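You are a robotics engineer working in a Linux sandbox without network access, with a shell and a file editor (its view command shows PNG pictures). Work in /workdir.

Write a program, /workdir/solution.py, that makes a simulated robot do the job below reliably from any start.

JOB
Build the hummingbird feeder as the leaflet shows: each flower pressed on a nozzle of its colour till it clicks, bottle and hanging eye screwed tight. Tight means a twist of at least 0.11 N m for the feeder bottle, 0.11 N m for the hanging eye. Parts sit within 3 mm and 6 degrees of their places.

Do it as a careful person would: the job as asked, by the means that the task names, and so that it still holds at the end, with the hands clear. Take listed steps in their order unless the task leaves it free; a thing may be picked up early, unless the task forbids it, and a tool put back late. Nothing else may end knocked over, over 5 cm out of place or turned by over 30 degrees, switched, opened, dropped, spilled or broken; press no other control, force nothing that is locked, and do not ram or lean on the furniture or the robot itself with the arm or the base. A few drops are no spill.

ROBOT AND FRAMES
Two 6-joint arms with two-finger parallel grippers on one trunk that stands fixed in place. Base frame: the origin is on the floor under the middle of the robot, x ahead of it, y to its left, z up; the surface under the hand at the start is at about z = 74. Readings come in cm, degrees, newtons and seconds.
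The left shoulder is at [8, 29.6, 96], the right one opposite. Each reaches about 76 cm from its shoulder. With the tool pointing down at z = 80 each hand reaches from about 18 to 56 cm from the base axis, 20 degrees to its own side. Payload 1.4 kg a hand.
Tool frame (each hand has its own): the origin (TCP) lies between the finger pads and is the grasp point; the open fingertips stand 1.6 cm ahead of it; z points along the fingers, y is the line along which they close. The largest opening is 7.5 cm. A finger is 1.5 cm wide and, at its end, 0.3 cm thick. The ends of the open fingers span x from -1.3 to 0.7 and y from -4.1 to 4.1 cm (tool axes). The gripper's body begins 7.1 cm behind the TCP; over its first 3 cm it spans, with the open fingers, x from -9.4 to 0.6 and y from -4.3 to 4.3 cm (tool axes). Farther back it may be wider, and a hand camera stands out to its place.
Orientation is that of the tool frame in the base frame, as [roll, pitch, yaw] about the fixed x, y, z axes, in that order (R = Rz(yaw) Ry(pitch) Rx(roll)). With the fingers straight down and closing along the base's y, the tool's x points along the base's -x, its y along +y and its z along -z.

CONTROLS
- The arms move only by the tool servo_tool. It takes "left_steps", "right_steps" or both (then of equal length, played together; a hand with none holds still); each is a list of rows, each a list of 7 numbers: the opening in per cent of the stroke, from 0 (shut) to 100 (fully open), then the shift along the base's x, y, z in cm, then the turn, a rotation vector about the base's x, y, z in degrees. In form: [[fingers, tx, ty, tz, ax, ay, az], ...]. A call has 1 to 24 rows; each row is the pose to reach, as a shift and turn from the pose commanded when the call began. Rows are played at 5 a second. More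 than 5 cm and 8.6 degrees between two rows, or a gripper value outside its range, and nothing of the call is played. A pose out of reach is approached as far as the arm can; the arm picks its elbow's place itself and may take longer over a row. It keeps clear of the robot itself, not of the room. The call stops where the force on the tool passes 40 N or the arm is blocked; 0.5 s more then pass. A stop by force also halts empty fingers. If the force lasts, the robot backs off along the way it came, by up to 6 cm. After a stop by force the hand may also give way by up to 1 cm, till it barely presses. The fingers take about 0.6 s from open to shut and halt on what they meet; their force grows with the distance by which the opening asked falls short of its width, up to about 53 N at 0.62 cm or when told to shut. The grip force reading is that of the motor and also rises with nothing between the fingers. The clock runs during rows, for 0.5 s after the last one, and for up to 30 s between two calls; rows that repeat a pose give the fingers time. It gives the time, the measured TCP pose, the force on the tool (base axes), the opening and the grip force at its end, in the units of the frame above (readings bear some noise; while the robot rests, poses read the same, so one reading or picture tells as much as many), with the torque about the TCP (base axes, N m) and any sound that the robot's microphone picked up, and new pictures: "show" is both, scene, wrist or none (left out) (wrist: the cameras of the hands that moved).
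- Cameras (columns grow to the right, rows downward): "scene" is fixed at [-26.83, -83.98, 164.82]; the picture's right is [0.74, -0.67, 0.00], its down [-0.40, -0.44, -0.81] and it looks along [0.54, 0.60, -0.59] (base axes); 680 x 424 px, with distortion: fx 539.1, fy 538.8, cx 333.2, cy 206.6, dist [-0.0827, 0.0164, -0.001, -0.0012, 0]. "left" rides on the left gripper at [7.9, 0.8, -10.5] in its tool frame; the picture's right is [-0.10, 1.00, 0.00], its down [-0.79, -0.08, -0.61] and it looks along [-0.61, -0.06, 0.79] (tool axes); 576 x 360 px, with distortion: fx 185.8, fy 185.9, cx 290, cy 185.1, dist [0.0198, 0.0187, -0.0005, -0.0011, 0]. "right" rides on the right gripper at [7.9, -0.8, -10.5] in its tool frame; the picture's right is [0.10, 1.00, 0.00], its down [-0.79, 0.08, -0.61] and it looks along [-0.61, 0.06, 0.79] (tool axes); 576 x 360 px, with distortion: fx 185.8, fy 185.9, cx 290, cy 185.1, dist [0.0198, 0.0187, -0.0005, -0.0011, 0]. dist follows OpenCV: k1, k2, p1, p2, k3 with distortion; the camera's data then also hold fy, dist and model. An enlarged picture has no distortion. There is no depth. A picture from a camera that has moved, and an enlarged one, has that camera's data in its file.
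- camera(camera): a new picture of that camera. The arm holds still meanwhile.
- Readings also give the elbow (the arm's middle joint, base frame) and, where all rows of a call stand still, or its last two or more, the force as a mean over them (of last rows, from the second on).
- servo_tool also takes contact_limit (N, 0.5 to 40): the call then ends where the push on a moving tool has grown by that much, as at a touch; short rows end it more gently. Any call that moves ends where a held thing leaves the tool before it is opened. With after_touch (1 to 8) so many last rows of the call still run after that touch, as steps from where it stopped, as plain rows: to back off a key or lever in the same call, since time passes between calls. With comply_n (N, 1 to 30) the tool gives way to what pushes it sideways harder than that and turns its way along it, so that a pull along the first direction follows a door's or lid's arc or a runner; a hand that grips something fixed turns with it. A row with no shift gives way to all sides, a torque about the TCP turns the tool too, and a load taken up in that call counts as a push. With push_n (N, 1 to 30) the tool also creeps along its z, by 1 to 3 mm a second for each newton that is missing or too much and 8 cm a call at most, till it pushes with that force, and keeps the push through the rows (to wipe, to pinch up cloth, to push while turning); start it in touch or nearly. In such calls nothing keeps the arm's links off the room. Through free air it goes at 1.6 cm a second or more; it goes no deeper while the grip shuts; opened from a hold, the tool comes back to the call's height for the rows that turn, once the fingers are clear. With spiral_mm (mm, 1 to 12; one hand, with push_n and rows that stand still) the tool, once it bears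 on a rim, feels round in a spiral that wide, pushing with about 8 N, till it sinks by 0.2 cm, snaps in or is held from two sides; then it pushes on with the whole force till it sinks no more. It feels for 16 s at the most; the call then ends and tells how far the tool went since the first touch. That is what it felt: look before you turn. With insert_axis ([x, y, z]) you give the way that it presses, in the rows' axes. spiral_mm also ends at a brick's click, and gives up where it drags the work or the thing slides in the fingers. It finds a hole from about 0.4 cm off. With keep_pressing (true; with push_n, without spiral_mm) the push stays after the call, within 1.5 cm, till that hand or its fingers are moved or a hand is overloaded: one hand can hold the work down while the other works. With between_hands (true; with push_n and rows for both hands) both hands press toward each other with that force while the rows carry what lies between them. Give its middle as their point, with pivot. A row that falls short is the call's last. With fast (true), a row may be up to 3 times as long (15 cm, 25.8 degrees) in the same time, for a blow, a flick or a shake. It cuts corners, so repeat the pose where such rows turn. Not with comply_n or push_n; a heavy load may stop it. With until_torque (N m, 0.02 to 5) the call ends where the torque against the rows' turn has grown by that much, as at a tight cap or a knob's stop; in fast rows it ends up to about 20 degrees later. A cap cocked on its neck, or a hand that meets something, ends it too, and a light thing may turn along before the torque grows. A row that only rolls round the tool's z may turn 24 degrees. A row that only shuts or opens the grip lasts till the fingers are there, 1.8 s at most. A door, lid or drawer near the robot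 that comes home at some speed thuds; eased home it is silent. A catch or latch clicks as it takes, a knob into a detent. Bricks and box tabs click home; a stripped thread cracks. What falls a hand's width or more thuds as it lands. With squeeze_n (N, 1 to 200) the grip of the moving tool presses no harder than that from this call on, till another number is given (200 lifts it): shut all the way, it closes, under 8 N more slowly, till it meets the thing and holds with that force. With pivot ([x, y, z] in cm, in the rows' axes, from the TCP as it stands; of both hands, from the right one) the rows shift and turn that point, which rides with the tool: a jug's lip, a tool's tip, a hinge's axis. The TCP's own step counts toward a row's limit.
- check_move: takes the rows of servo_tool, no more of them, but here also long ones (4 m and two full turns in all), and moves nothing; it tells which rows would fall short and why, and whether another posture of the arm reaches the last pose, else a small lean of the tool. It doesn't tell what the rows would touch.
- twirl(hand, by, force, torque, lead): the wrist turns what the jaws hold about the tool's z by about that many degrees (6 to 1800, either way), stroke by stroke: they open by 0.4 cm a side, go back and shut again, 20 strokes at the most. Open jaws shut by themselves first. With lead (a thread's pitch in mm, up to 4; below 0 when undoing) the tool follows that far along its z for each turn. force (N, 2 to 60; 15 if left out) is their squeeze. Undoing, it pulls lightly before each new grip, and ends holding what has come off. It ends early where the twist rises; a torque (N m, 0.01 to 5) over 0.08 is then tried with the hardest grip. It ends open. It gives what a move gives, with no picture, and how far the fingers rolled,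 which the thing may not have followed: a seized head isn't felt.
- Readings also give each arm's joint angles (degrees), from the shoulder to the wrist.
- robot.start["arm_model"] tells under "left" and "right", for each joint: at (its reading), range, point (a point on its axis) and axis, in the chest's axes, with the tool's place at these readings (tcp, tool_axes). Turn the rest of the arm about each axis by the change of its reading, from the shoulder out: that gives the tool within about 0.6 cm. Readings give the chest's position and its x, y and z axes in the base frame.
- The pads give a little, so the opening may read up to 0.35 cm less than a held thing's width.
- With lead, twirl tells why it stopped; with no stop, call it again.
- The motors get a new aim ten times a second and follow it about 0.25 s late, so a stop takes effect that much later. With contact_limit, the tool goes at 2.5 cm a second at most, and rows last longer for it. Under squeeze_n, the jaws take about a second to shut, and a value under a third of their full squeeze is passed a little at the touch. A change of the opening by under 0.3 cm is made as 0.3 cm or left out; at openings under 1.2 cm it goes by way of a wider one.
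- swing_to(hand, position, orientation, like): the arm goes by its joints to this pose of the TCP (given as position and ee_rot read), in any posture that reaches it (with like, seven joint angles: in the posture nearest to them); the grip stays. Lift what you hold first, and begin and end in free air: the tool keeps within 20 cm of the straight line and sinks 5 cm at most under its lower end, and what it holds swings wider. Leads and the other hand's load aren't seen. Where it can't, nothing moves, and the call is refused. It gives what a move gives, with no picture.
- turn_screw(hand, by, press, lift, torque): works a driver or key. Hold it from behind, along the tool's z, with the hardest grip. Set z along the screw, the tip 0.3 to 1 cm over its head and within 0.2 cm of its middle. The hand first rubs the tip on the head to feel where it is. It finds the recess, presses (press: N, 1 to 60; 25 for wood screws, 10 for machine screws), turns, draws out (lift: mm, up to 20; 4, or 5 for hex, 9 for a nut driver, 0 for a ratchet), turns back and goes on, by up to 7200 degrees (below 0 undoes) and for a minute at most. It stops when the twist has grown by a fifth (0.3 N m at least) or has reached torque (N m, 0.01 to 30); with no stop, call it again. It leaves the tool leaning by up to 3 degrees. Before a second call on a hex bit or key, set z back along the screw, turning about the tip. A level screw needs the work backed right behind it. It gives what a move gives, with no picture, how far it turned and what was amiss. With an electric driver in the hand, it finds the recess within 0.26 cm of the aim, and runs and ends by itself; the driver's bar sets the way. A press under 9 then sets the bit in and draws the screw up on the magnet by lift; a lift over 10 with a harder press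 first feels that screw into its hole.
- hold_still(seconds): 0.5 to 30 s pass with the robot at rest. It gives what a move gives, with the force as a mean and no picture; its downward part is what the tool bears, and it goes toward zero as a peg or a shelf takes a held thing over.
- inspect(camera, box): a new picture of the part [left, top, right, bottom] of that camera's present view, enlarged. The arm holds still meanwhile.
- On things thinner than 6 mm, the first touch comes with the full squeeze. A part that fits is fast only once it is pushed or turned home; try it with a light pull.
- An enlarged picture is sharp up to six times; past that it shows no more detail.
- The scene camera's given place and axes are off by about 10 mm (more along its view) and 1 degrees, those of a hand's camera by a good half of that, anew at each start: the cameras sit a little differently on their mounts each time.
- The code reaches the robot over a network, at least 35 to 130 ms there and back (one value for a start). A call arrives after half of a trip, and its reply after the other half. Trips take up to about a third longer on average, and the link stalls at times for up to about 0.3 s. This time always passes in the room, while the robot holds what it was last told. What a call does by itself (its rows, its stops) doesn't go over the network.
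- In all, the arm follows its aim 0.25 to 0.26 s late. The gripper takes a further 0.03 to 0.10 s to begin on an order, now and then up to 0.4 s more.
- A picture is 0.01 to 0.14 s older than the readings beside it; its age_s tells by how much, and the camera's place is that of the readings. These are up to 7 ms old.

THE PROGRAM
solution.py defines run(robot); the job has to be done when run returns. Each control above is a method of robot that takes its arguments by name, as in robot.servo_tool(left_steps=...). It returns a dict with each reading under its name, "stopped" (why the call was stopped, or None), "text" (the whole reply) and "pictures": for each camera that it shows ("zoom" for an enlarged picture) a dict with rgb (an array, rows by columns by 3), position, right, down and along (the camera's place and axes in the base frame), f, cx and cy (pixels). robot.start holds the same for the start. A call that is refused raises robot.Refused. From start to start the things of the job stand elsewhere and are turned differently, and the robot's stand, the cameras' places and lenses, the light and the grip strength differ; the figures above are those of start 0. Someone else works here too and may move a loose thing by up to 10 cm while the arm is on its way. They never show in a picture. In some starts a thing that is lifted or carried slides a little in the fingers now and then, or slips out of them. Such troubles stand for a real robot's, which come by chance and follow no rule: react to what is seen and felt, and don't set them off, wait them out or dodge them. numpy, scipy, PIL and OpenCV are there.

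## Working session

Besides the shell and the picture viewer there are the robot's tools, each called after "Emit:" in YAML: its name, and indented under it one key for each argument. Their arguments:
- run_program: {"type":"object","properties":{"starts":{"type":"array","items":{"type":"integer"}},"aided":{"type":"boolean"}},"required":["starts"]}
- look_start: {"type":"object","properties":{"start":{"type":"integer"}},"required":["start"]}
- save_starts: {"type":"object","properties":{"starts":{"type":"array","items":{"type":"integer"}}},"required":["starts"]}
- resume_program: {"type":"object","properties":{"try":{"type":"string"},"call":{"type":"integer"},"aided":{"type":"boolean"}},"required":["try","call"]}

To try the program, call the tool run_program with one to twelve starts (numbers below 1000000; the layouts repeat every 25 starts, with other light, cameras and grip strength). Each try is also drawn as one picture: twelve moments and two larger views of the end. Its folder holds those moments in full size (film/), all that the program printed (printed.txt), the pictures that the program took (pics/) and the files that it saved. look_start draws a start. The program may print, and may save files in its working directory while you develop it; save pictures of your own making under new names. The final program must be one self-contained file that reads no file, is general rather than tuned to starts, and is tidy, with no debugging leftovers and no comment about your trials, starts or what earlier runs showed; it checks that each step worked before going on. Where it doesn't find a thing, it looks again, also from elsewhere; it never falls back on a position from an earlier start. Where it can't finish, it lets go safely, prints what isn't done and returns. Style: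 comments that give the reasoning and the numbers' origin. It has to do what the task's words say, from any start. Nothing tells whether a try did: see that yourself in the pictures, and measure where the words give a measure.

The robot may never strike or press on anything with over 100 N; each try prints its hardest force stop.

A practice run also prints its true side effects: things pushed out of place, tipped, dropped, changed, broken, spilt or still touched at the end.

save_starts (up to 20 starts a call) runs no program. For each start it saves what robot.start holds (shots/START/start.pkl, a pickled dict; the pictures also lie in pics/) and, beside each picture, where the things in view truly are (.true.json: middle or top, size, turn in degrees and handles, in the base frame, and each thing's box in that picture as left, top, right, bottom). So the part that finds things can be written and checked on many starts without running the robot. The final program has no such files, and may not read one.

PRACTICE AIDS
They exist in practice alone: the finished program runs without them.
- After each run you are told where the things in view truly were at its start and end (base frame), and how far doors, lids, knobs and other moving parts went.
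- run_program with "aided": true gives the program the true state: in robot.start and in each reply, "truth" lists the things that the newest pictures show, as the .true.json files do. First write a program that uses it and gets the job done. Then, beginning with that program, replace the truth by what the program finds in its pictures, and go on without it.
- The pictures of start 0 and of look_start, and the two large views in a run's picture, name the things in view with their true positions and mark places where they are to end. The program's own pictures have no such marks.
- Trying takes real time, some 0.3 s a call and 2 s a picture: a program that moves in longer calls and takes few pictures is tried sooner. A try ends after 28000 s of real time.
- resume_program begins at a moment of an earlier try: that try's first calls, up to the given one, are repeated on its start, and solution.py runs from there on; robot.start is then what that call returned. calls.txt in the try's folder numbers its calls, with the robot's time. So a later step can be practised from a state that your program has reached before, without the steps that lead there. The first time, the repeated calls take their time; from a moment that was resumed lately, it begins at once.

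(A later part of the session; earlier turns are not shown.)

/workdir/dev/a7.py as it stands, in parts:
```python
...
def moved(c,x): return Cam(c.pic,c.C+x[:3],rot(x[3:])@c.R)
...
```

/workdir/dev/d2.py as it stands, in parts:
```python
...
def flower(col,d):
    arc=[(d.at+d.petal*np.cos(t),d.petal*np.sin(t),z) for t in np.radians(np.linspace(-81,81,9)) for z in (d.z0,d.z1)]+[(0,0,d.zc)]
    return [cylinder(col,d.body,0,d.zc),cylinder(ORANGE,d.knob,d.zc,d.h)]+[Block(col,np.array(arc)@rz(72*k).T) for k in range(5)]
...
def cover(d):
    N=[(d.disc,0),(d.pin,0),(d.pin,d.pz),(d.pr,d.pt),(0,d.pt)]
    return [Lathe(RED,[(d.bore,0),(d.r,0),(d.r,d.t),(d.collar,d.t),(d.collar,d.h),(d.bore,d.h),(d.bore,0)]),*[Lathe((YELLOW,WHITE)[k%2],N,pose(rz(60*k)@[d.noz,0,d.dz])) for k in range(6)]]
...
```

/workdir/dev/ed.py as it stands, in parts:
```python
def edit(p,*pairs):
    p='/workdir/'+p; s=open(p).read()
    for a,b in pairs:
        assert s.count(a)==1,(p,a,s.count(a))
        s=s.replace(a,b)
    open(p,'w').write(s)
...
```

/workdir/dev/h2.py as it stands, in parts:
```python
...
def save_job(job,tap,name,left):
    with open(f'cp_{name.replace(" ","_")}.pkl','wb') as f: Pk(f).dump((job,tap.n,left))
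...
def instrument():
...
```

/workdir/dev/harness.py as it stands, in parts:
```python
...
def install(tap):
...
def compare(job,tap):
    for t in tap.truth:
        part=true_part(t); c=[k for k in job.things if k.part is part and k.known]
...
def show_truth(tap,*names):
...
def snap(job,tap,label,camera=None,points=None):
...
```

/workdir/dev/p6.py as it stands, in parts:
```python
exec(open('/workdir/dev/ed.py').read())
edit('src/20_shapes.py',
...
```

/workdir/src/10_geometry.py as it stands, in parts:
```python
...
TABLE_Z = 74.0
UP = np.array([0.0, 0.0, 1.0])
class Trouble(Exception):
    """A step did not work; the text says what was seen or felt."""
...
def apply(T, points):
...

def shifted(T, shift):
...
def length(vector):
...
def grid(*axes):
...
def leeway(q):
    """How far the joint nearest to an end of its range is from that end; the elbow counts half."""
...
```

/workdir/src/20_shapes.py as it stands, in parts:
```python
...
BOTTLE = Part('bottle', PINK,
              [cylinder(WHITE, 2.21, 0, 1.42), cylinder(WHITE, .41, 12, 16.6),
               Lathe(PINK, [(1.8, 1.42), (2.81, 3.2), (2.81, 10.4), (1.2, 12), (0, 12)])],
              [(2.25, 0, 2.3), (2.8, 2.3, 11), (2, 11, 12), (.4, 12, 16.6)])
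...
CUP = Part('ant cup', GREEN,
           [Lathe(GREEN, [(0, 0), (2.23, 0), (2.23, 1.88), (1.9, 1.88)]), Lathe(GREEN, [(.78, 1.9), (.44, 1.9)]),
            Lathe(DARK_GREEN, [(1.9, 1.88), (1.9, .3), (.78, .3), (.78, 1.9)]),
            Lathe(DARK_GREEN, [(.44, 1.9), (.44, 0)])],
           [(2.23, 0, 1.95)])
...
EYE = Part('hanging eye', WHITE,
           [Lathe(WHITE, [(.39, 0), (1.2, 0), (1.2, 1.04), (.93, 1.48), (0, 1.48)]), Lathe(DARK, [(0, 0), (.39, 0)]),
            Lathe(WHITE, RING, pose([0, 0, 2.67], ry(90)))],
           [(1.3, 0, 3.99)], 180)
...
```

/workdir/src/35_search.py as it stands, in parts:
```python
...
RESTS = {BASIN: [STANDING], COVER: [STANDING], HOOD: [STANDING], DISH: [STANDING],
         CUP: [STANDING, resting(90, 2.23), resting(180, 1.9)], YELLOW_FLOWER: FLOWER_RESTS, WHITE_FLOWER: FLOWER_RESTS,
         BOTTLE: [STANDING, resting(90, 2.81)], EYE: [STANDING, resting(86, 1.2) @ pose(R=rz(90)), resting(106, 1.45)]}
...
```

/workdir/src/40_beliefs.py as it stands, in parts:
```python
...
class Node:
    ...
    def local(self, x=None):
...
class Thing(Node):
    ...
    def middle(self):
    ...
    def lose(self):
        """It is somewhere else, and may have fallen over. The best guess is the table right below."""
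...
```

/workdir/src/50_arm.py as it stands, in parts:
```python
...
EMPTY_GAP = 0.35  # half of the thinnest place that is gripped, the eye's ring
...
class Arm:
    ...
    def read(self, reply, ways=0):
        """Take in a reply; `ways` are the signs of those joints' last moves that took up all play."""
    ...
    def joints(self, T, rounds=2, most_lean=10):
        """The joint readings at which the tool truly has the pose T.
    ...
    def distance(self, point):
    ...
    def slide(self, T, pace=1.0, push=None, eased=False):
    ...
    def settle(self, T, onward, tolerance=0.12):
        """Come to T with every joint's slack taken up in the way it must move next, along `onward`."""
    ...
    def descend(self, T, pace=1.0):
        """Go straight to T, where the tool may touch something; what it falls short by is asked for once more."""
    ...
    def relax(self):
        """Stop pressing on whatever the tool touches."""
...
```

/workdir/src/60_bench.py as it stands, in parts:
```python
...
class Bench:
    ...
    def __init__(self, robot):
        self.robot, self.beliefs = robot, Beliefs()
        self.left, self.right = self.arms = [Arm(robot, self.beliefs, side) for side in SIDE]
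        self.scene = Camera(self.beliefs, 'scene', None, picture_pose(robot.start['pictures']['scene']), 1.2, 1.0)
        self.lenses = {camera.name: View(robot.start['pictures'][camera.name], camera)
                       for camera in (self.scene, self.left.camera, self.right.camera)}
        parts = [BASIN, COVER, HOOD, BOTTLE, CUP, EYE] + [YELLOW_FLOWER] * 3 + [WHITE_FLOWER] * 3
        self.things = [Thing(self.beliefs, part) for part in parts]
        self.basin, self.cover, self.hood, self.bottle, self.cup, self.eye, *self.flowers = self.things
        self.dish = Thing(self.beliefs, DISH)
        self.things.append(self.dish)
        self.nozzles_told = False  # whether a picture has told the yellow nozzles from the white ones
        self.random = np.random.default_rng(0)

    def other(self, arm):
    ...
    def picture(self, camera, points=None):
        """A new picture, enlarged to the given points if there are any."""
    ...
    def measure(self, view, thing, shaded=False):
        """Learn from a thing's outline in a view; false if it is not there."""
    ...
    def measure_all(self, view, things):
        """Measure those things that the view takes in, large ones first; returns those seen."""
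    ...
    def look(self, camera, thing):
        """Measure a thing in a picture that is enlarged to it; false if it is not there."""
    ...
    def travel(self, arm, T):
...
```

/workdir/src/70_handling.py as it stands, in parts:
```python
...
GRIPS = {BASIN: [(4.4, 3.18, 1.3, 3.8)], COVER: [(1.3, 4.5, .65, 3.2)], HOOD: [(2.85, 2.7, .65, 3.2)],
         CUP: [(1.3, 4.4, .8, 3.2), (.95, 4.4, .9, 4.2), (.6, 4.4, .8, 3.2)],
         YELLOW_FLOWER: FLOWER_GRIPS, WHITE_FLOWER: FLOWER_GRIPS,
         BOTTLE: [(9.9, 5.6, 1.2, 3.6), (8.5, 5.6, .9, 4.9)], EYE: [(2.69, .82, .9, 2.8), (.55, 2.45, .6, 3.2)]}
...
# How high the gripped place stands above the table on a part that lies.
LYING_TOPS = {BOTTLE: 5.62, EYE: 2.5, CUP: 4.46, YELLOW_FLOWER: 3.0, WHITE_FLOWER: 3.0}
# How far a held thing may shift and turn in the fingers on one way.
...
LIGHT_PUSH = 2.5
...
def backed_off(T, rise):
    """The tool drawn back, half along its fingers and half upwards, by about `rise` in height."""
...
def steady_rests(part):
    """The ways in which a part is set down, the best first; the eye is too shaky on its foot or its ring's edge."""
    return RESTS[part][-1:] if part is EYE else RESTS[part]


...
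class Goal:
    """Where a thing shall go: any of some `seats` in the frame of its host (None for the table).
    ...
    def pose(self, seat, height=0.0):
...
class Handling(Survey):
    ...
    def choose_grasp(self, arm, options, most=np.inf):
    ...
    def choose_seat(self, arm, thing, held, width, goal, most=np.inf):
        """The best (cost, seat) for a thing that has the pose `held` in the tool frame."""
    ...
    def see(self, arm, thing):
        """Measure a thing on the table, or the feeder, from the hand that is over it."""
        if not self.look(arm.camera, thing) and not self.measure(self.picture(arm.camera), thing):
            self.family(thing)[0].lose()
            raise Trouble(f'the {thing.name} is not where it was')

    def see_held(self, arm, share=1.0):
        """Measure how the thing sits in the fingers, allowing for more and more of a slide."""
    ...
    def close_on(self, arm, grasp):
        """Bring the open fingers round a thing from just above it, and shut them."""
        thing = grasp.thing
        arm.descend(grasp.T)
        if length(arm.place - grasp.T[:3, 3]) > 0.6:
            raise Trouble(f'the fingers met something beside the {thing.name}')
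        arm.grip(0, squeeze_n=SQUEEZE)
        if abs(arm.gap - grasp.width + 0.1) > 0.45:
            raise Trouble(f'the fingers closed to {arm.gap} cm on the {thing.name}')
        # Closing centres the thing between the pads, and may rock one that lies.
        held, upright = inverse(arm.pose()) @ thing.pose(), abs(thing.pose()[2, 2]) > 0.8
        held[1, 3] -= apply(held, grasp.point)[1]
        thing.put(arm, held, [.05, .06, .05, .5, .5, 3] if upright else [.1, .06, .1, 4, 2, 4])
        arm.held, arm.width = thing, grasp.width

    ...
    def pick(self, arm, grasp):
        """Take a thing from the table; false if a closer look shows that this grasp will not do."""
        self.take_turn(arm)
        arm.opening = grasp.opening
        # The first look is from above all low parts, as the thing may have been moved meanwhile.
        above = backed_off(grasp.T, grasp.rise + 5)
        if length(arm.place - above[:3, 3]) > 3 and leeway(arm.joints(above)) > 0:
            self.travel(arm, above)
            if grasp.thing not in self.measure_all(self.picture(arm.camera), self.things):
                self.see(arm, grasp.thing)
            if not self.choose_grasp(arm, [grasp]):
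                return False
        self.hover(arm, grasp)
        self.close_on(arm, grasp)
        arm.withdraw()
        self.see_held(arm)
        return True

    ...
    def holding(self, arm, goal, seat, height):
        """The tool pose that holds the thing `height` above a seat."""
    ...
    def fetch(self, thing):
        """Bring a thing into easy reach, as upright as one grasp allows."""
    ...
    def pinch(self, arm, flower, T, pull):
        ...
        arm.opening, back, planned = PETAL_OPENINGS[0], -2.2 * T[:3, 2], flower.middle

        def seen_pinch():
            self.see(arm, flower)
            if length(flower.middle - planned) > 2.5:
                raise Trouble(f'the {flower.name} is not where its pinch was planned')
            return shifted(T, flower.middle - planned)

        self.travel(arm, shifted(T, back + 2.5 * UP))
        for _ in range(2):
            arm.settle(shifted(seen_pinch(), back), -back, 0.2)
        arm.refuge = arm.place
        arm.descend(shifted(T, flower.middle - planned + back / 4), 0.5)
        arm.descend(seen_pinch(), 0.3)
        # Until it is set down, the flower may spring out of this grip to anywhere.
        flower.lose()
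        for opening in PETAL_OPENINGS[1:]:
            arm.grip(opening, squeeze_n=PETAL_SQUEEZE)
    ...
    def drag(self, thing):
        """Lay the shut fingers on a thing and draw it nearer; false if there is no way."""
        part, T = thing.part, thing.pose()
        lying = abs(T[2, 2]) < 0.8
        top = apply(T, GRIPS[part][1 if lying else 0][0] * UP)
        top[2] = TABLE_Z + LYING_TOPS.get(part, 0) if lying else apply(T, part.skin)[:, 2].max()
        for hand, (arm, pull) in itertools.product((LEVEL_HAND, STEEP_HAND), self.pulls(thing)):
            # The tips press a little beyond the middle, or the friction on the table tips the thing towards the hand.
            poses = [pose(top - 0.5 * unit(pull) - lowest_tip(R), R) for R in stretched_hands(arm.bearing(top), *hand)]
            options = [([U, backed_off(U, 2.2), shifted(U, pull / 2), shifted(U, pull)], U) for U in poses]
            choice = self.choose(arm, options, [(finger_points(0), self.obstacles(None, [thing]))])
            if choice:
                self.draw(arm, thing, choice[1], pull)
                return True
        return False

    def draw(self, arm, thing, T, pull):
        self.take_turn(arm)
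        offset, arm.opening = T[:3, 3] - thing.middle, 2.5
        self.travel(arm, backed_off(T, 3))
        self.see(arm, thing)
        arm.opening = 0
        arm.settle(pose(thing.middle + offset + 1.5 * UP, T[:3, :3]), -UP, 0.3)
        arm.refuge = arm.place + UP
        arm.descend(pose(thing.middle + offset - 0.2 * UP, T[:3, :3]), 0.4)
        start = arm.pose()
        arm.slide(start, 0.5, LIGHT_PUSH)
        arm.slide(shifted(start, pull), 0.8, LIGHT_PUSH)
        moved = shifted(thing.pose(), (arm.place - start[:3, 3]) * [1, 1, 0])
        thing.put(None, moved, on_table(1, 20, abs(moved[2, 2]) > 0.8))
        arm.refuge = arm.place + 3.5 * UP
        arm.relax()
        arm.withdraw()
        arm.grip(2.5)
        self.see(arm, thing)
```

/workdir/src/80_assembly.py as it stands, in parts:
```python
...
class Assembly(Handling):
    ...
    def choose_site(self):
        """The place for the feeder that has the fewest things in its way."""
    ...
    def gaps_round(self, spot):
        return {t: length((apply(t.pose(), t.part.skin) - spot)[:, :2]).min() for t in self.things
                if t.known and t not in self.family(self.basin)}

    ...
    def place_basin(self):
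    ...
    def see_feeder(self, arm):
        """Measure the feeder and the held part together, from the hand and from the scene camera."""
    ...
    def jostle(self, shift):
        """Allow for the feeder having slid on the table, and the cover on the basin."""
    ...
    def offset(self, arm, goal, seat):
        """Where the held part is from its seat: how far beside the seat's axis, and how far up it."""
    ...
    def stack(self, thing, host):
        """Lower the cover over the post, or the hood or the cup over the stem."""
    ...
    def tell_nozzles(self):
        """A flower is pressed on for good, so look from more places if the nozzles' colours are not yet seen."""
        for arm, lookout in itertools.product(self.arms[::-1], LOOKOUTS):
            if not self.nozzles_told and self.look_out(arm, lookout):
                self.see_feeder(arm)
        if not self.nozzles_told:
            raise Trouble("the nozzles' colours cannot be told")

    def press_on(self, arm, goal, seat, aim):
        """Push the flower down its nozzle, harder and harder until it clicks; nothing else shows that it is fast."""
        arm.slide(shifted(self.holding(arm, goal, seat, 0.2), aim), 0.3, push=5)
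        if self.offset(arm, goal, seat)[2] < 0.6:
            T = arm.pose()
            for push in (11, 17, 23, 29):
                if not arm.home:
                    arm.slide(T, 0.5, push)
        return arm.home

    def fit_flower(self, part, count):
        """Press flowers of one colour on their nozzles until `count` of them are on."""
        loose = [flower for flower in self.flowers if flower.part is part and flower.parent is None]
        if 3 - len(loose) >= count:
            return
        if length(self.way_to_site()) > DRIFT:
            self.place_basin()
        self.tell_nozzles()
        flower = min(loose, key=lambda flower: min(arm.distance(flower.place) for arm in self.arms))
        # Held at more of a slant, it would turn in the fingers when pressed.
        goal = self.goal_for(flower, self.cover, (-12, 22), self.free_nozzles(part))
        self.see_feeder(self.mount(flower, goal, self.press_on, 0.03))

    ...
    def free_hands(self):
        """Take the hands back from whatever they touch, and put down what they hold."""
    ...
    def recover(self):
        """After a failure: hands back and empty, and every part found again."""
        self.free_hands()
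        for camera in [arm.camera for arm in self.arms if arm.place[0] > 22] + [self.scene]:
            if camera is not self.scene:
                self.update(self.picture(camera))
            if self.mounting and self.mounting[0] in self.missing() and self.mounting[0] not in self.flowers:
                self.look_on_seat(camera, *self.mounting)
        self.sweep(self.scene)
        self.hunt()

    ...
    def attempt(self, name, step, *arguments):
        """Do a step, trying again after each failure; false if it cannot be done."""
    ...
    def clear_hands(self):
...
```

```bash
cd /workdir; cat > solution.py <<'E'
import numpy as np
def show(r,l):
    print(l,r.get('left_position'),r.get('left_ee_rot'),r.get('left_force'),r.get('left_finger_gap'),r.get('heard'),r.get('stopped'))
    for t in r.get('truth') or []:
        if ('flower' in t['name'] and t['centre'][2]>77) or 'cover' in t['name']: print('    ',t['name'],t['centre'],t['yaw'],t['tilt'])
def run(robot):
    show(robot.start,'start')
    show(robot.camera(camera='left'),'cam')
    robot.inspect(camera='left',box=[200,100,380,212])
    show(robot.servo_tool(left_steps=[[0,0,0,3,0,0,0],[0,0,0,6,0,0,0],[0,0,0,6,0,0,0]],show='wrist'),'relax')
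    robot.inspect(camera='left',box=[200,100,380,212])
    show(robot.servo_tool(left_steps=[[60,0,0,0,0,0,0]]*4,show='wrist'),'open')
    robot.inspect(camera='left',box=[200,100,380,212])
E
```

```text
(no output)
```

Emit:
resume_program:
  try: "050_start19"
  call: 161
  aided: true

```text
start 19: the program ran to its end; ended at 277 s after 6 calls; force stops 1, the hardest at 69 N; side effects: feeder cover is still touched; picture: runs/052_start19/film.png
truly, at the start (base frame, cm): feeder basin middle [49.6, -15.1, 76.7], turned -92.0 degrees; feeder cover middle [34.0, 3.6, 74.9], turned -15.0 degrees; rain hood middle [59.3, -43.6, 75.7], turned 167.0 degrees; ant cup middle [37.6, -42.0, 75.0], turned -153.0 degrees; yellow feeder flower middle [59.5, 19.5, 75.0], turned 15.0 degrees; white feeder flower middle [64.7, -4.0, 75.0], turned -13.0 degrees; yellow feeder flower middle [53.6, 26.2, 75.0], turned -38.0 degrees; white feeder flower middle [44.7, 22.5, 75.0], turned -64.0 degrees; yellow feeder flower middle [33.7, 20.4, 75.0], turned -93.0 degrees; white feeder flower middle [70.8, -6.1, 75.0], turned 131.0 degrees; feeder bottle middle [67.4, -23.7, 76.8], turned -132.0 degrees; hanging eye middle [37.1, -21.2, 74.9], turned -169.0 degrees
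truly, at the end (base frame, cm): feeder basin middle [28.2, -6.3, 76.7], turned -49.0 degrees; feeder cover middle [28.2, -6.3, 77.5], turned -37.0 degrees; rain hood middle [59.3, -43.6, 75.7], turned 167.0 degrees; ant cup middle [37.6, -42.0, 75.0], turned -153.0 degrees; yellow feeder flower middle [59.5, 19.5, 75.0], turned 15.0 degrees; white feeder flower middle [64.7, -4.0, 75.0], turned -13.0 degrees; yellow feeder flower middle [31.5, -8.6, 78.3], turned -100.0 degrees; yellow feeder flower middle [28.8, -1.4, 78.0], turned -146.0 degrees; white feeder flower middle [70.8, -6.1, 75.0], turned 131.0 degrees; feeder bottle middle [67.4, -23.7, 76.8], turned -132.0 degrees; hanging eye middle [37.1, -21.2, 74.9], turned -169.0 degrees; table football ball middle [47.5, -57.9, 76.3], turned 75.0 degrees; small wooden dish middle [47.7, -58.3, 75.4], turned -94.0 degrees
start [32.55, -13.44, 80.06] [179.2, 11.7, 124.2] [1.8, -2.5, 28.5] 2.97 None None
     feeder cover [30.0, -8.8, 77.5] -38.0 0
     yellow feeder flower [34.0, -12.1, 78.3] -93.0 20
     yellow feeder flower [30.7, -3.9, 78.1] -147.0 0
cam None None None None None None
     feeder cover [30.0, -8.8, 77.5] -38.0 0
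     yellow feeder flower [34.0, -12.1, 78.3] -93.0 20
     yellow feeder flower [30.7, -3.9, 78.1] -147.0 0
relax [31.28, -11.34, 80.52] [178.9, 6.8, 124.0] [2.2, -4.9, 13.2] 2.97 None None
     feeder cover [28.6, -6.6, 77.7] -37.0 2
     yellow feeder flower [32.6, -9.9, 78.3] -93.0 22
     yellow feeder flower [29.2, -1.8, 78.3] -146.0 2
open [30.35, -9.59, 79.26] [178.9, 1.8, 124.3] [4.8, -5.9, 0.6] 4.47 None stopped in row 1 (left hand): the force on the tool passed its limit at 69 N (the readings are from after the stop); the commanded pose is now the measured one
     feeder cover [28.2, -6.3, 77.5] -37.0 0
     yellow feeder flower [31.5, -8.6, 78.3] -100.0 51
     yellow feeder flower [28.8, -1.4, 78.0] -146.0 0
```

```bash
cd /workdir; cp -r src dev/src_050; python3 - <<'E'
exec(open('/workdir/dev/ed.py').read())
H='/workdir/src/70_handling.py'; A='/workdir/src/80_assembly.py'
edit(H,
('''LYING_TOPS = {BOTTLE: 5.62, EYE: 2.5, CUP: 4.46,''','''LYING_TOPS = {BOTTLE: 5.62, CUP: 4.46,'''),
('''    """The ways in which a part is set down, the best first; the eye is too shaky on its foot or its ring's edge."""
    return RESTS[part][-1:] if part is EYE else RESTS[part]
''','''    """The ways in which a part is set down, the best first; the eye is too shaky on its foot."""
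    return RESTS[part][:0:-1] if part is EYE else RESTS[part]


def crest(thing):
    """The place on a thing on which the fingertips bear to draw it."""
    part, T = thing.part, thing.pose()
    if abs(T[2, 2]) > 0.8:
        return np.r_[thing.middle[:2], apply(T, part.skin)[:, 2].max()]
    if part is EYE:
        # Its round foot would roll out from under them, so they bear on its ring, which lies flat or on its edge.
        return apply(T, GRIPS[EYE][0][0] * UP) + (0.3 if abs(T[2, 0]) > 0.7 else 1.4) * UP
    return np.r_[apply(T, GRIPS[part][1][0] * UP)[:2], TABLE_Z + LYING_TOPS[part]]
'''),
('''        if not self.look(arm.camera, thing) and not self.measure(self.picture(arm.camera), thing):
            self.family(thing)[0].lose()
            raise Trouble(f'the {thing.name} is not where it was')
''','''        if self.look(arm.camera, thing):
            return
        view, family = self.picture(arm.camera), self.family(thing)
        others_seen = self.measure_all(view, [t for t in family if t is not thing])
        if not self.measure(view, thing):
            (thing if others_seen else family[0]).lose()
            raise Trouble(f'the {thing.name} is not where it was')

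    def approach(self, arm, thing, T, rise):
        """Look at a thing from `rise` above the tool pose T, where it harms nothing if the thing has been moved."""
        above = backed_off(T, rise)
        if length(arm.place - above[:3, 3]) > 3 and leeway(arm.joints(above)) > 0:
            self.travel(arm, above)
            if thing not in self.measure_all(self.picture(arm.camera), self.things):
                self.see(arm, thing)
'''),
('''        if abs(arm.gap - grasp.width + 0.1) > 0.45:
''','''        if arm.gap < EMPTY_GAP:
            thing.lose()
        if abs(arm.gap - grasp.width + 0.1) > 0.45:
'''),
('''        # The first look is from above all low parts, as the thing may have been moved meanwhile.
        above = backed_off(grasp.T, grasp.rise + 5)
        if length(arm.place - above[:3, 3]) > 3 and leeway(arm.joints(above)) > 0:
            self.travel(arm, above)
            if grasp.thing not in self.measure_all(self.picture(arm.camera), self.things):
                self.see(arm, grasp.thing)
            if not self.choose_grasp(arm, [grasp]):
                return False
''','''        self.approach(arm, grasp.thing, grasp.T, grasp.rise + 5)
        if not self.choose_grasp(arm, [grasp]):
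            return False
'''),
('''        self.travel(arm, shifted(T, back + 2.5 * UP))
''','''        self.approach(arm, flower, T, 8)
        self.travel(arm, shifted(T, flower.middle - planned + back + 2.5 * UP))
'''),
('''        part, T = thing.part, thing.pose()
        lying = abs(T[2, 2]) < 0.8
        top = apply(T, GRIPS[part][1 if lying else 0][0] * UP)
        top[2] = TABLE_Z + LYING_TOPS.get(part, 0) if lying else apply(T, part.skin)[:, 2].max()
''','''        top = crest(thing)
'''),
('''        offset, arm.opening = T[:3, 3] - thing.middle, 2.5
        self.travel(arm, backed_off(T, 3))
        self.see(arm, thing)
        arm.opening = 0
        arm.settle(pose(thing.middle + offset + 1.5 * UP, T[:3, :3]), -UP, 0.3)
        arm.refuge = arm.place + UP
        arm.descend(pose(thing.middle + offset - 0.2 * UP, T[:3, :3]), 0.4)
''','''        planned, arm.opening = crest(thing), 2.5
        self.approach(arm, thing, T, 8)
        self.travel(arm, backed_off(shifted(T, crest(thing) - planned), 3))
        self.see(arm, thing)
        T, arm.opening = shifted(T, crest(thing) - planned), 0
        arm.settle(shifted(T, 1.5 * UP), -UP, 0.3)
        arm.refuge = arm.place + UP
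        arm.descend(shifted(T, -0.2 * UP), 0.4)
'''))
edit(A,
('''                if t.known and t not in self.family(self.basin)}''','''                if t.found and t.parent is None and t is not self.basin}'''),
('''        if not self.nozzles_told:
            raise Trouble("the nozzles' colours cannot be told")
''','''        if not self.nozzles_told:
            self.cover.lose()
            raise Trouble('no nozzles are seen on the basin')

    def straighten(self, arm, goal, seat):
        """A flower that has turned in the fingers jams on its nozzle, so turn the hand till it is upright again."""
        arm.relax()
        self.jostle(0.3)
        self.see_held(arm, 2.5)
        self.see_feeder(arm)
        if not self.choose_seat(arm, arm.held, arm.held.local(), arm.gap, Goal(goal.host, [seat])):
            raise Trouble(f'the {arm.held.name} has turned too far in the fingers')
        arm.slide(self.holding(arm, goal, seat, self.offset(arm, goal, seat)[2]), 0.3, LIGHT_PUSH, eased=True)
'''),
('''        if self.offset(arm, goal, seat)[2] < 0.6:
            T = arm.pose()
            for push in (11, 17, 23, 29):
                if not arm.home:
                    arm.slide(T, 0.5, push)
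        return arm.home
''','''        for push in (11, 17, 23, 29):
            if arm.home or self.offset(arm, goal, seat)[2] > 0.6:
                break
            arm.slide(arm.pose(), 0.5, push)
            if not arm.home:
                self.straighten(arm, goal, seat)
        return arm.home
'''),
('''            self.place_basin()
        self.tell_nozzles()
''','''            self.place_basin()
        if self.cover.parent is not self.basin:
            self.stack(self.cover, self.basin)
        self.tell_nozzles()
'''),
('''        self.free_hands()
        for camera in [arm.camera''','''        self.nozzles_told = False
        self.free_hands()
        for camera in [arm.camera'''))
E
cat src/*.py | awk 'length>120'; dev/mk f1.py
```

```text
Traceback (most recent call last):
  File "<stdin>", line 3, in <module>
  File "<string>", line 2, in edit
FileNotFoundError: [Errno 2] No such file or directory: '/workdir//workdir/src/70_handling.py'
```

```bash
cd /workdir; python3 - <<'E'
exec(open('/workdir/dev/ed.py').read())
H='src/70_handling.py'; A='src/80_assembly.py'
edit(H,
('''LYING_TOPS = {BOTTLE: 5.62, EYE: 2.5, CUP: 4.46,''','''LYING_TOPS = {BOTTLE: 5.62, CUP: 4.46,'''),
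('''    """The ways in which a part is set down, the best first; the eye is too shaky on its foot or its ring's edge."""
    return RESTS[part][-1:] if part is EYE else RESTS[part]
''','''    """The ways in which a part is set down, the best first; the eye is too shaky on its foot."""
    return RESTS[part][:0:-1] if part is EYE else RESTS[part]


def crest(thing):
    """The place on a thing on which the fingertips bear to draw it."""
    part, T = thing.part, thing.pose()
    if abs(T[2, 2]) > 0.8:
        return np.r_[thing.middle[:2], apply(T, part.skin)[:, 2].max()]
    if part is EYE:
        # Its round foot would roll out from under them, so they bear on its ring, which lies flat or on its edge.
        return apply(T, GRIPS[EYE][0][0] * UP) + (0.3 if abs(T[2, 0]) > 0.7 else 1.4) * UP
    return np.r_[apply(T, GRIPS[part][1][0] * UP)[:2], TABLE_Z + LYING_TOPS[part]]
'''),
('''        if not self.look(arm.camera, thing) and not self.measure(self.picture(arm.camera), thing):
            self.family(thing)[0].lose()
            raise Trouble(f'the {thing.name} is not where it was')
''','''        if self.look(arm.camera, thing):
            return
        view, family = self.picture(arm.camera), self.family(thing)
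        others_seen = self.measure_all(view, [t for t in family if t is not thing])
        if not self.measure(view, thing):
            (thing if others_seen else family[0]).lose()
            raise Trouble(f'the {thing.name} is not where it was')

    def approach(self, arm, thing, T, rise):
        """Look at a thing from `rise` above the tool pose T, where the hand harms nothing if it has been moved."""
        above = backed_off(T, rise)
        if length(arm.place - above[:3, 3]) > 3 and leeway(arm.joints(above)) > 0:
            self.travel(arm, above)
            if thing not in self.measure_all(self.picture(arm.camera), self.things):
                self.see(arm, thing)
'''),
('''        if abs(arm.gap - grasp.width + 0.1) > 0.45:
''','''        if arm.gap < EMPTY_GAP:
            thing.lose()
        if abs(arm.gap - grasp.width + 0.1) > 0.45:
'''),
('''        # The first look is from above all low parts, as the thing may have been moved meanwhile.
        above = backed_off(grasp.T, grasp.rise + 5)
        if length(arm.place - above[:3, 3]) > 3 and leeway(arm.joints(above)) > 0:
            self.travel(arm, above)
            if grasp.thing not in self.measure_all(self.picture(arm.camera), self.things):
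                self.see(arm, grasp.thing)
            if not self.choose_grasp(arm, [grasp]):
                return False
''','''        self.approach(arm, grasp.thing, grasp.T, grasp.rise + 5)
        if not self.choose_grasp(arm, [grasp]):
            return False
'''),
('''        self.travel(arm, shifted(T, back + 2.5 * UP))
''','''        self.approach(arm, flower, T, 8)
        self.travel(arm, shifted(T, flower.middle - planned + back + 2.5 * UP))
'''),
('''        part, T = thing.part, thing.pose()
        lying = abs(T[2, 2]) < 0.8
        top = apply(T, GRIPS[part][1 if lying else 0][0] * UP)
        top[2] = TABLE_Z + LYING_TOPS.get(part, 0) if lying else apply(T, part.skin)[:, 2].max()
''','''        top = crest(thing)
'''),
('''        offset, arm.opening = T[:3, 3] - thing.middle, 2.5
        self.travel(arm, backed_off(T, 3))
        self.see(arm, thing)
        arm.opening = 0
        arm.settle(pose(thing.middle + offset + 1.5 * UP, T[:3, :3]), -UP, 0.3)
        arm.refuge = arm.place + UP
        arm.descend(pose(thing.middle + offset - 0.2 * UP, T[:3, :3]), 0.4)
''','''        planned, arm.opening = crest(thing), 2.5
        self.approach(arm, thing, T, 8)
        self.travel(arm, backed_off(shifted(T, crest(thing) - planned), 3))
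        self.see(arm, thing)
        T, arm.opening = shifted(T, crest(thing) - planned), 0
        arm.settle(shifted(T, 1.5 * UP), -UP, 0.3)
        arm.refuge = arm.place + UP
        arm.descend(shifted(T, -0.2 * UP), 0.4)
'''))
edit(A,
('''                if t.known and t not in self.family(self.basin)}''','''                if t.found and t.parent is None and t is not self.basin}'''),
('''        if not self.nozzles_told:
            raise Trouble("the nozzles' colours cannot be told")
''','''        if not self.nozzles_told:
            self.cover.lose()
            raise Trouble('no nozzles are seen on the basin')

    def straighten(self, arm, goal, seat):
        """A flower that has turned in the fingers jams on its nozzle, so turn the hand till it is upright again."""
        arm.relax()
        self.jostle(0.3)
        self.see_held(arm, 2.5)
        self.see_feeder(arm)
        if not self.choose_seat(arm, arm.held, arm.held.local(), arm.gap, Goal(goal.host, [seat])):
            raise Trouble(f'the {arm.held.name} has turned too far in the fingers')
        arm.slide(self.holding(arm, goal, seat, self.offset(arm, goal, seat)[2]), 0.3, LIGHT_PUSH, eased=True)
'''),
('''        if self.offset(arm, goal, seat)[2] < 0.6:
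            T = arm.pose()
            for push in (11, 17, 23, 29):
                if not arm.home:
                    arm.slide(T, 0.5, push)
        return arm.home
''','''        for push in (11, 17, 23, 29):
            if arm.home or self.offset(arm, goal, seat)[2] > 0.6:
                break
            arm.slide(arm.pose(), 0.5, push)
            if not arm.home:
                self.straighten(arm, goal, seat)
        return arm.home
'''),
('''            self.place_basin()
        self.tell_nozzles()
''','''            self.place_basin()
        if self.cover.parent is not self.basin:
            self.stack(self.cover, self.basin)
        self.tell_nozzles()
'''),
('''        self.free_hands()
        for camera in [arm.camera''','''        self.nozzles_told = False
        self.free_hands()
        for camera in [arm.camera'''))
E
cat src/*.py | awk 'length>120'
cat > dev/t1.py <<'E'
def experiment(robot):
    """survey, then only bring the eye into a hand-ready place"""
    tap=Tap(robot); install(tap); instrument(); job=Assembly(tap)
    job.attempt('survey',job.survey); compare(job,tap); job.choose_site(); save_job(job,tap,'finding the parts',12)
    def near():
        for _ in range(8):
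            snap(job,tap,'eye',job.scene,apply(job.eye.pose(),grid([-9,9],[-9,9],[-9,9]))); show_truth(tap,'eye')
            if min(a.distance(job.eye.middle) for a in job.arms)<42: return
            job.fetch(job.eye)
        raise Trouble('far')
    print('result',job.attempt('eye',near)); job.clear_hands(); print('END calls',tap.n)
E
dev/mk t1.py
```

```text
(no output)
```

Emit:
run_program:
  starts: [22,7,407,422]
  aided: true

```text
start 22: the program ran to its end; ended at 324 s after 173 calls; force stops 0; side effects: none; picture: runs/053_start22/film.png
truly, at the start (base frame, cm): feeder basin middle [43.8, -6.9, 76.7], turned -92.0 degrees; feeder cover middle [35.0, 17.5, 74.9], turned 68.0 degrees; rain hood middle [64.9, -6.0, 75.7], turned 34.0 degrees; ant cup middle [25.2, -19.4, 75.0], turned -23.0 degrees; yellow feeder flower middle [59.3, 45.5, 75.0], turned 54.0 degrees; white feeder flower middle [45.5, 35.1, 75.0], turned 59.0 degrees; yellow feeder flower middle [47.0, 23.1, 75.0], turned -86.0 degrees; white feeder flower middle [50.1, 46.2, 75.0], turned 32.0 degrees; yellow feeder flower middle [67.2, 30.0, 75.0], turned -43.0 degrees; white feeder flower middle [39.9, 43.4, 75.0], turned 168.0 degrees; feeder bottle middle [66.2, 12.9, 76.8], turned -120.0 degrees; hanging eye middle [67.2, -18.9, 74.9], turned 24.0 degrees; table football ball middle [47.0, -40.7, 76.3], turned 63.0 degrees
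truly, at the end (base frame, cm): feeder basin middle [43.8, -6.9, 76.7], turned -92.0 degrees; feeder cover middle [35.0, 17.5, 74.9], turned 68.0 degrees; rain hood middle [64.9, -6.0, 75.7], turned 34.0 degrees; ant cup middle [25.2, -19.4, 75.0], turned -23.0 degrees; yellow feeder flower middle [59.3, 45.5, 75.0], turned 54.0 degrees; white feeder flower middle [45.5, 35.1, 75.0], turned 59.0 degrees; yellow feeder flower middle [47.0, 23.1, 75.0], turned -86.0 degrees; white feeder flower middle [50.1, 46.2, 75.0], turned 32.0 degrees; yellow feeder flower middle [67.2, 30.0, 75.0], turned -43.0 degrees; feeder bottle middle [66.2, 12.9, 76.8], turned -120.0 degrees; hanging eye middle [44.6, -28.6, 74.9], turned -128.0 degrees; table football ball middle [47.0, -40.7, 76.3], turned 63.0 degrees; small wooden dish middle [47.2, -41.2, 75.4], turned -106.0 degrees; corner post middle [40.3, -84.4, 80.3], turned 0.0 degrees; corner post middle [45.5, -84.4, 80.3], turned -90.0 degrees
END calls 173
stat {'route': [29.0, 1.0], 'servo_tool': [91.0, 272.0], 'inspect': [51.0, 94.0], 'fit': [2136.0, 85.0], 'camera': [31.0, 23.0]} real 494

start 7: the program ran to its end; ended at 100 s after 57 calls; force stops 0; side effects: none; picture: runs/053_start7/film.png
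truly, at the start (base frame, cm): feeder basin middle [46.3, -11.7, 76.7], turned 175.0 degrees; feeder cover middle [39.0, 10.6, 74.9], turned -145.0 degrees; rain hood middle [68.1, -31.3, 75.7], turned 6.0 degrees; ant cup middle [52.1, -49.5, 75.0], turned 6.0 degrees; yellow feeder flower middle [58.2, 17.6, 75.0], turned 16.0 degrees; white feeder flower middle [53.0, 4.3, 75.0], turned -59.0 degrees; yellow feeder flower middle [66.0, -3.7, 75.0], turned 115.0 degrees; white feeder flower middle [50.4, 25.5, 75.0], turned 174.0 degrees; yellow feeder flower middle [71.7, 1.5, 75.0], turned 171.0 degrees; white feeder flower middle [49.1, 33.1, 75.0], turned -163.0 degrees; feeder bottle middle [45.6, -37.8, 76.8], turned -160.0 degrees; hanging eye middle [65.6, -20.0, 74.9], turned -110.0 degrees; folded yellow t-shirt middle [47.5, 77.5, 77.1], turned -89.0 degrees
truly, at the end (base frame, cm): feeder basin middle [46.3, -11.7, 76.7], turned 175.0 degrees; feeder cover middle [39.0, 10.6, 74.9], turned -145.0 degrees; rain hood middle [68.1, -31.3, 75.7], turned 6.0 degrees; ant cup middle [52.1, -49.5, 75.0], turned 6.0 degrees; yellow feeder flower middle [58.2, 17.6, 75.0], turned 16.0 degrees; white feeder flower middle [53.0, 4.3, 75.0], turned -59.0 degrees; yellow feeder flower middle [66.0, -3.7, 75.0], turned 115.0 degrees; white feeder flower middle [50.4, 25.5, 75.0], turned 174.0 degrees; yellow feeder flower middle [71.7, 1.5, 75.0], turned 171.0 degrees; white feeder flower middle [49.1, 33.1, 75.0], turned -163.0 degrees; feeder bottle middle [45.6, -37.8, 76.8], turned -160.0 degrees; hanging eye middle [45.8, -26.8, 74.9], turned -85.0 degrees; folded yellow t-shirt middle [47.5, 77.5, 77.1], turned -89.0 degrees
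END calls 57
stat {'route': [14.0, 1.0], 'servo_tool': [33.0, 96.0], 'inspect': [16.0, 25.0], 'fit': [263.0, 14.0], 'camera': [8.0, 7.0]} real 149

start 407: the program ran to its end; ended at 88 s after 56 calls; force stops 0; side effects: none; picture: runs/053_start407/film.png
truly, at the start (base frame, cm): feeder basin middle [46.3, -11.7, 76.7], turned 175.0 degrees; feeder cover middle [39.0, 10.6, 74.9], turned -145.0 degrees; rain hood middle [68.1, -31.3, 75.7], turned 6.0 degrees; ant cup middle [52.1, -49.5, 75.0], turned 6.0 degrees; yellow feeder flower middle [58.2, 17.6, 75.0], turned 16.0 degrees; white feeder flower middle [53.0, 4.3, 75.0], turned -59.0 degrees; yellow feeder flower middle [66.0, -3.7, 75.0], turned 115.0 degrees; white feeder flower middle [50.4, 25.5, 75.0], turned 174.0 degrees; yellow feeder flower middle [71.7, 1.5, 75.0], turned 171.0 degrees; white feeder flower middle [49.1, 33.1, 75.0], turned -163.0 degrees; feeder bottle middle [45.6, -37.8, 76.8], turned -160.0 degrees; hanging eye middle [65.6, -20.0, 74.9], turned -110.0 degrees; folded yellow t-shirt middle [47.5, 77.5, 77.1], turned -89.0 degrees
truly, at the end (base frame, cm): feeder basin middle [46.3, -11.7, 76.7], turned 175.0 degrees; feeder cover middle [39.0, 10.6, 74.9], turned -145.0 degrees; rain hood middle [68.1, -31.3, 75.7], turned 6.0 degrees; ant cup middle [52.1, -49.5, 75.0], turned 6.0 degrees; yellow feeder flower middle [58.2, 17.6, 75.0], turned 16.0 degrees; white feeder flower middle [53.0, 4.3, 75.0], turned -59.0 degrees; yellow feeder flower middle [66.0, -3.7, 75.0], turned 115.0 degrees; white feeder flower middle [50.4, 25.5, 75.0], turned 174.0 degrees; yellow feeder flower middle [71.7, 1.5, 75.0], turned 171.0 degrees; white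 feeder flower middle [49.1, 33.1, 75.0], turned -163.0 degrees; feeder bottle middle [45.6, -37.8, 76.8], turned -160.0 degrees; hanging eye middle [39.5, -28.6, 74.9], turned -86.0 degrees; folded yellow t-shirt middle [47.5, 77.5, 77.1], turned -89.0 degrees
END calls 56
stat {'route': [14.0, 0.0], 'servo_tool': [29.0, 89.0], 'inspect': [17.0, 24.0], 'fit': [277.0, 15.0], 'camera': [10.0, 8.0]} real 143

start 422: the program ran to its end; ended at 247 s after 133 calls; force stops 0; side effects: none; picture: runs/053_start422/film.png
truly, at the start (base frame, cm): feeder basin middle [43.8, -6.9, 76.7], turned -92.0 degrees; feeder cover middle [35.0, 17.5, 74.9], turned 68.0 degrees; rain hood middle [64.9, -6.0, 75.7], turned 34.0 degrees; ant cup middle [25.2, -19.4, 75.0], turned -23.0 degrees; yellow feeder flower middle [59.3, 45.6, 75.0], turned 54.0 degrees; white feeder flower middle [45.5, 35.1, 75.0], turned 59.0 degrees; yellow feeder flower middle [47.0, 23.1, 75.0], turned -86.0 degrees; white feeder flower middle [50.1, 46.2, 75.0], turned 32.0 degrees; yellow feeder flower middle [67.2, 30.0, 75.0], turned -43.0 degrees; white feeder flower middle [39.9, 43.4, 75.0], turned 168.0 degrees; feeder bottle middle [66.1, 12.9, 76.8], turned -120.0 degrees; hanging eye middle [67.2, -18.9, 74.9], turned 24.0 degrees; table football ball middle [47.1, -40.7, 76.3], turned 63.0 degrees
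truly, at the end (base frame, cm): feeder basin middle [43.8, -6.9, 76.7], turned -92.0 degrees; feeder cover middle [35.0, 17.5, 74.9], turned 68.0 degrees; rain hood middle [64.9, -6.0, 75.7], turned 34.0 degrees; ant cup middle [25.2, -19.4, 75.0], turned -23.0 degrees; yellow feeder flower middle [59.3, 45.6, 75.0], turned 54.0 degrees; white feeder flower middle [45.5, 35.1, 75.0], turned 59.0 degrees; yellow feeder flower middle [47.0, 23.1, 75.0], turned -86.0 degrees; white feeder flower middle [50.1, 46.2, 75.0], turned 32.0 degrees; yellow feeder flower middle [67.2, 30.0, 75.0], turned -43.0 degrees; white feeder flower middle [39.9, 43.4, 75.0], turned 168.0 degrees; feeder bottle middle [66.1, 12.9, 76.8], turned -120.0 degrees; hanging eye middle [46.8, -27.1, 75.3], turned 45.0 degrees; table football ball middle [47.1, -40.7, 76.3], turned 63.0 degrees; small wooden dish middle [47.2, -41.1, 75.4], turned -106.0 degrees; corner post middle [40.3, -84.4, 80.3], turned 0.0 degrees; corner post middle [45.5, -84.4, 80.3], turned -90.0 degrees
END calls 133
stat {'route': [24.0, 1.0], 'servo_tool': [79.0, 216.0], 'inspect': [31.0, 56.0], 'fit': [753.0, 39.0], 'camera': [23.0, 19.0]} real 340
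```

```bash
cd /workdir; for s in 22 422 7 407; do echo == $s; grep -v "^      fit\|^   \[\|^   route\|true \[" runs/053_start$s/log.txt | cut -c1-150; done
```

```text
== 22
   truth: hanging eye [67.2, -18.9, 74.9] y24.0 t106
  [33] fetch hanging eye
  [33] draw right hanging eye  
eye: the hanging eye is not where it was
  [47] recover 
   truth: hanging eye [65.2, -19.5, 75.3] y122.0 t85
  [49] fetch hanging eye
  [49] draw right hanging eye  
eye: the hanging eye is not where it was
  [62] recover 
   truth: hanging eye [63.3, -21.1, 74.9] y-166.0 t106
  [73] fetch hanging eye
  [73] draw right hanging eye  
eye: the hanging eye is not where it was
  [87] recover 
   truth: hanging eye [63.2, -21.2, 74.9] y-171.0 t106
  [99] fetch hanging eye
  [99] draw right hanging eye  
eye: the hanging eye is not where it was
  [112] recover 
   truth: hanging eye [61.4, -21.2, 75.3] y-73.0 t85
  [114] fetch hanging eye
  [114] draw right hanging eye  
eye: the hanging eye is not where it was
  [128] recover 
   truth: hanging eye [59.5, -22.0, 74.9] y3.0 t104
  [130] fetch hanging eye
  [130] draw right hanging eye  
eye: the hanging eye is not where it was
  [144] recover 
   truth: hanging eye [59.2, -22.0, 74.9] y-2.0 t106
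  [146] fetch hanging eye
  [146] pick right hanging eye slant-76 tilt30 at[ 58 -20  76]
   truth: hanging eye [59.2, -22.0, 74.9] y-2.0 t106
  [150] fetch hanging eye
  [150] pick right hanging eye slant-68 tilt38 at[ 58 -21  76]
  [156] close_on right hanging eye slant-68 tilt39 at[ 58 -21  76] gap 2.27
eye: the hanging eye cannot be brought to its place as it is held
  [158] recover 
  [160] put_away right
  [161] carry right  q[  1  35 106  23 -13 -39] tilt20 slid[ 0.07 -0.03  0.01  7.17  1.41 -3.77]
eye: the hanging eye did not stay where it was set down
  [170] recover 
   truth: hanging eye [44.6, -28.6, 74.9] y-128.0 t104
result True
END calls 173
stat {'route': [29.0, 1.0], 'servo_tool': [91.0, 272.0], 'inspect': [51.0, 94.0], 'fit': [2136.0, 85.0], 'camera': [31.0, 23.0]} real 494
== 422
   truth: hanging eye [67.2, -18.9, 74.9] y24.0 t106
  [30] fetch hanging eye
  [30] draw right hanging eye  
eye: the hanging eye is not where it was
  [44] recover 
   truth: hanging eye [65.3, -19.5, 75.3] y123.0 t85
  [46] fetch hanging eye
  [46] draw right hanging eye  
eye: the hanging eye is not where it was
  [60] recover 
   truth: hanging eye [63.1, -21.4, 74.9] y-168.0 t106
  [62] fetch hanging eye
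  [62] draw right hanging eye  
eye: the hanging eye is not where it was
  [76] recover 
   truth: hanging eye [61.1, -21.6, 75.3] y-70.0 t85
  [78] fetch hanging eye
  [78] draw right hanging eye  
eye: the hanging eye is not where it was
  [92] recover 
   truth: hanging eye [59.3, -22.4, 74.9] y10.0 t106
  [94] fetch hanging eye
  [94] draw right hanging eye  
eye: the hanging eye is not where it was
  [108] recover 
   truth: hanging eye [57.2, -22.5, 75.3] y106.0 t85
  [110] fetch hanging eye
  [110] pick right hanging eye slant-96 tilt10 at[ 55 -20  76]
  [120] close_on right hanging eye slant-96 tilt11 at[ 56 -20  76] gap 2.3
  [123] carry right  q[11 62 59 68 -5 32] tilt10 slid[-0.08 -0.01  0.13  0.99  0.07 -1.3 ]
  [131] set_down right   
   truth: hanging eye [46.8, -27.1, 75.3] y45.0 t85
result True
END calls 133
stat {'route': [24.0, 1.0], 'servo_tool': [79.0, 216.0], 'inspect': [31.0, 56.0], 'fit': [753.0, 39.0], 'camera': [23.0, 19.0]} real 340
== 7
   truth: hanging eye [65.6, -20.0, 74.9] y-110.0 t106
  [30] fetch hanging eye
  [30] pick right hanging eye slant-68 tilt38 at[ 66 -19  76]
  [43] close_on right hanging eye slant-68 tilt38 at[ 66 -19  76] gap 2.25
  [46] carry right  q[  7  27 128 -14  -4   5] tilt40 slid[-0.12  0.    0.17 -2.47  0.8   2.05]
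  [54] set_down right   
   truth: hanging eye [45.8, -26.8, 74.9] y-85.0 t106
result True
END calls 57
stat {'route': [14.0, 1.0], 'servo_tool': [33.0, 96.0], 'inspect': [16.0, 25.0], 'fit': [263.0, 14.0], 'camera': [8.0, 7.0]} real 149
== 407
   truth: hanging eye [65.6, -20.0, 74.9] y-110.0 t106
  [30] fetch hanging eye
  [30] pick right hanging eye slant-68 tilt38 at[ 66 -20  76]
  [39] close_on right hanging eye slant-68 tilt38 at[ 66 -20  76] gap 2.24
eye: the hanging eye cannot be brought to its place as it is held
  [41] recover 
  [43] put_away right
  [44] carry right  q[  3  27 120  14  -1   4] tilt20 slid[-0.13 -0.03  0.11  4.91  1.33 -3.07]
eye: the hanging eye did not stay where it was set down
  [53] recover 
   truth: hanging eye [39.5, -28.6, 74.9] y-86.0 t106
result True
END calls 56
stat {'route': [14.0, 0.0], 'servo_tool': [29.0, 89.0], 'inspect': [17.0, 24.0], 'fit': [277.0, 15.0], 'camera': [10.0, 8.0]} real 143
```

```bash
cd /workdir; dev/rg 053_start22 33 62 170 | head -70; dev/fm 4 400 053_start22 33 100 1 pics/a.png
```

```text
  [33] fetch hanging eye
  [33] draw right hanging eye  
   [34] l n23 at[15.89 54.78 99.18] off[ 0.27 -0.01  0.02] F[2.3, 3.1, 2.0] T[0.0, 0.03, -0.02] g2.52  
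   [35] r n23 at[ 60.54 -20.34  83.9 ] off[ 0.26 -0.34  0.85] F[0.2, 0.1, 2.7] T[-0.07, 0.06, 0.02] g2.48  
      fit[36] right hanging eye n84 q0.94 s1.5 d[-0.22  0.28 -0.5   0.66  0.95 -0.42] sd[0.54 0.4  0.4 ] -> [0.21 0.05 0.21]
   [37] r n3 at[ 63.39 -19.96  79.04] off[-0.17 -0.37  0.51] F[-4.3, 0.1, 2.9] T[-0.05, 0.08, 0.05] g2.48  
      fit[38] right hanging eye n229 q0.77 s1.1 d[-0.09  0.02  0.18  0.01 -0.24  1.08] sd[0.25 0.13 0.26] -> [0.06 0.02 0.05]
   [39] r n7 at[ 65.41 -19.46  77.56] off[ 0.09 -0.23  0.51] F[-4.0, -1.4, 3.7] T[0.03, 0.05, 0.07] g0.0  
   [40] r n9 at[ 65.37 -19.44  75.93] off[ 0.11 -0.2   0.63] F[-3.3, -0.7, 3.7] T[-0.01, 0.06, 0.06] g0.0  
   [41] r n8 at[ 65.37 -19.49  75.7 ] off[ 1.55 -0.09  3.08] F[-4.7, -1.4, 5.4] T[-0.04, -0.05, -0.04] g0.0  
   [42] r n19 at[ 54.18 -21.58  75.03] off[0.7  0.3  0.41] F[3.3, 0.7, -2.5] T[0.02, -0.02, -0.08] g0.0  
   [43] r n2 at[ 54.22 -21.6   75.08] off[ 0.74 -0.19  1.13] F[0.1, -0.8, 3.5] T[0.02, 0.1, 0.04] g0.0  
   [44] r n6 at[ 54.34 -21.54  78.54] off[ 0.28 -0.14 -0.31] F[3.4, -0.4, -4.2] T[0.07, -0.01, 0.0] g0.0  
   [45] r n3 at[ 54.36 -21.53  78.58] off[ 0.22 -0.1  -0.29] F[-0.7, 0.0, 0.4] T[0.0, 0.01, 0.01] g2.5  
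      fit[46] right hanging eye n179 q0.09 s1.7 d[-0.13 -1.84  0.08 -0.28  0.33 -8.48] sd[1.18 1.19 0.2 ] -> [0.16 0.14 0.17]
      fit[47] right hanging eye n30 q0.28 s3.9 d[  1.83  -3.83   0.13   0.54   0.18 -19.05] sd[1.18 1.19 0.2 ] -> [0.43 0.17 0.19]
  [47] recover 
      fit[48] right hanging eye n82 q0.76 s0.4 d[ 0.13 -0.02 -0.06 -0.3  -0.4   1.37] sd[10.02 10.02  0.23] -> [0.34 0.05 0.16]
  [49] fetch hanging eye
  [49] draw right hanging eye  
   [50] r n5 at[ 59.68 -22.42  85.61] off[-0.29  0.2  -1.17] F[-1.9, 0.7, -2.1] T[0.01, -0.05, -0.1] g2.5  
      fit[51] right hanging eye n89 q0.68 s1.1 d[-0.32  0.09 -0.06  0.2   0.67  0.84] sd[0.39 0.19 0.16] -> [0.14 0.03 0.14]
   [52] r n4 at[ 61.9  -20.96  80.54] off[-0.24 -0.09  0.28] F[-5.3, -0.1, 3.2] T[-0.01, 0.06, 0.08] g2.5  
      fit[53] right hanging eye n247 q0.64 s0.9 d[ 0.07 -0.   -0.03  0.35 -1.18  0.35] sd[0.18 0.12 0.15] -> [0.06 0.01 0.05]
   [54] r n7 at[ 63.7  -20.4   79.44] off[-0.06 -0.3   0.58] F[-4.5, -0.6, 2.1] T[0.01, 0.08, 0.06] g0.0  
   [55] r n9 at[ 63.59 -20.23  77.63] off[-0.08 -0.16  0.6 ] F[-5.2, -0.2, 3.4] T[0.01, 0.08, 0.04] g0.0  
   [56] r n3 at[ 63.62 -20.26  77.55] off[ 0.66 -0.06  1.12] F[-2.2, -1.2, 0.3] T[0.05, -0.08, 0.01] g0.0  
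   [57] r n19 at[ 51.84 -22.19  76.06] off[-0.03  0.42 -0.54] F[2.6, 0.6, -0.7] T[-0.04, 0.1, -0.07] g0.0  
   [58] r n2 at[ 51.71 -22.14  75.85] off[ 0.56 -0.18  0.79] F[-1.0, -0.4, 3.8] T[0.04, 0.02, -0.04] g0.0  
   [59] r n6 at[ 51.85 -22.05  79.49] off[ 0.14 -0.03 -0.38] F[3.3, 0.1, -3.9] T[0.05, -0.01, 0.06] g0.0  
   [60] r n3 at[ 51.86 -22.04  79.51] off[ 0.17 -0.03 -0.29] F[0.4, -0.6, -0.6] T[0.01, 0.04, 0.01] g2.5  
      fit[61] right hanging eye n148 q0.09 s2.3 d[ 1.47 -2.14  0.07  0.09  0.58 -4.25] sd[1.18 1.19 0.16] -> [0.14 0.05 0.13]
      fit[62] right hanging eye n67 q0.33 s2.4 d[ 1.61 -2.26  0.01  0.28  0.13  3.4 ] sd[1.18 1.19 0.16] -> [0.19 0.08 0.15]
  [62] recover 
35
```

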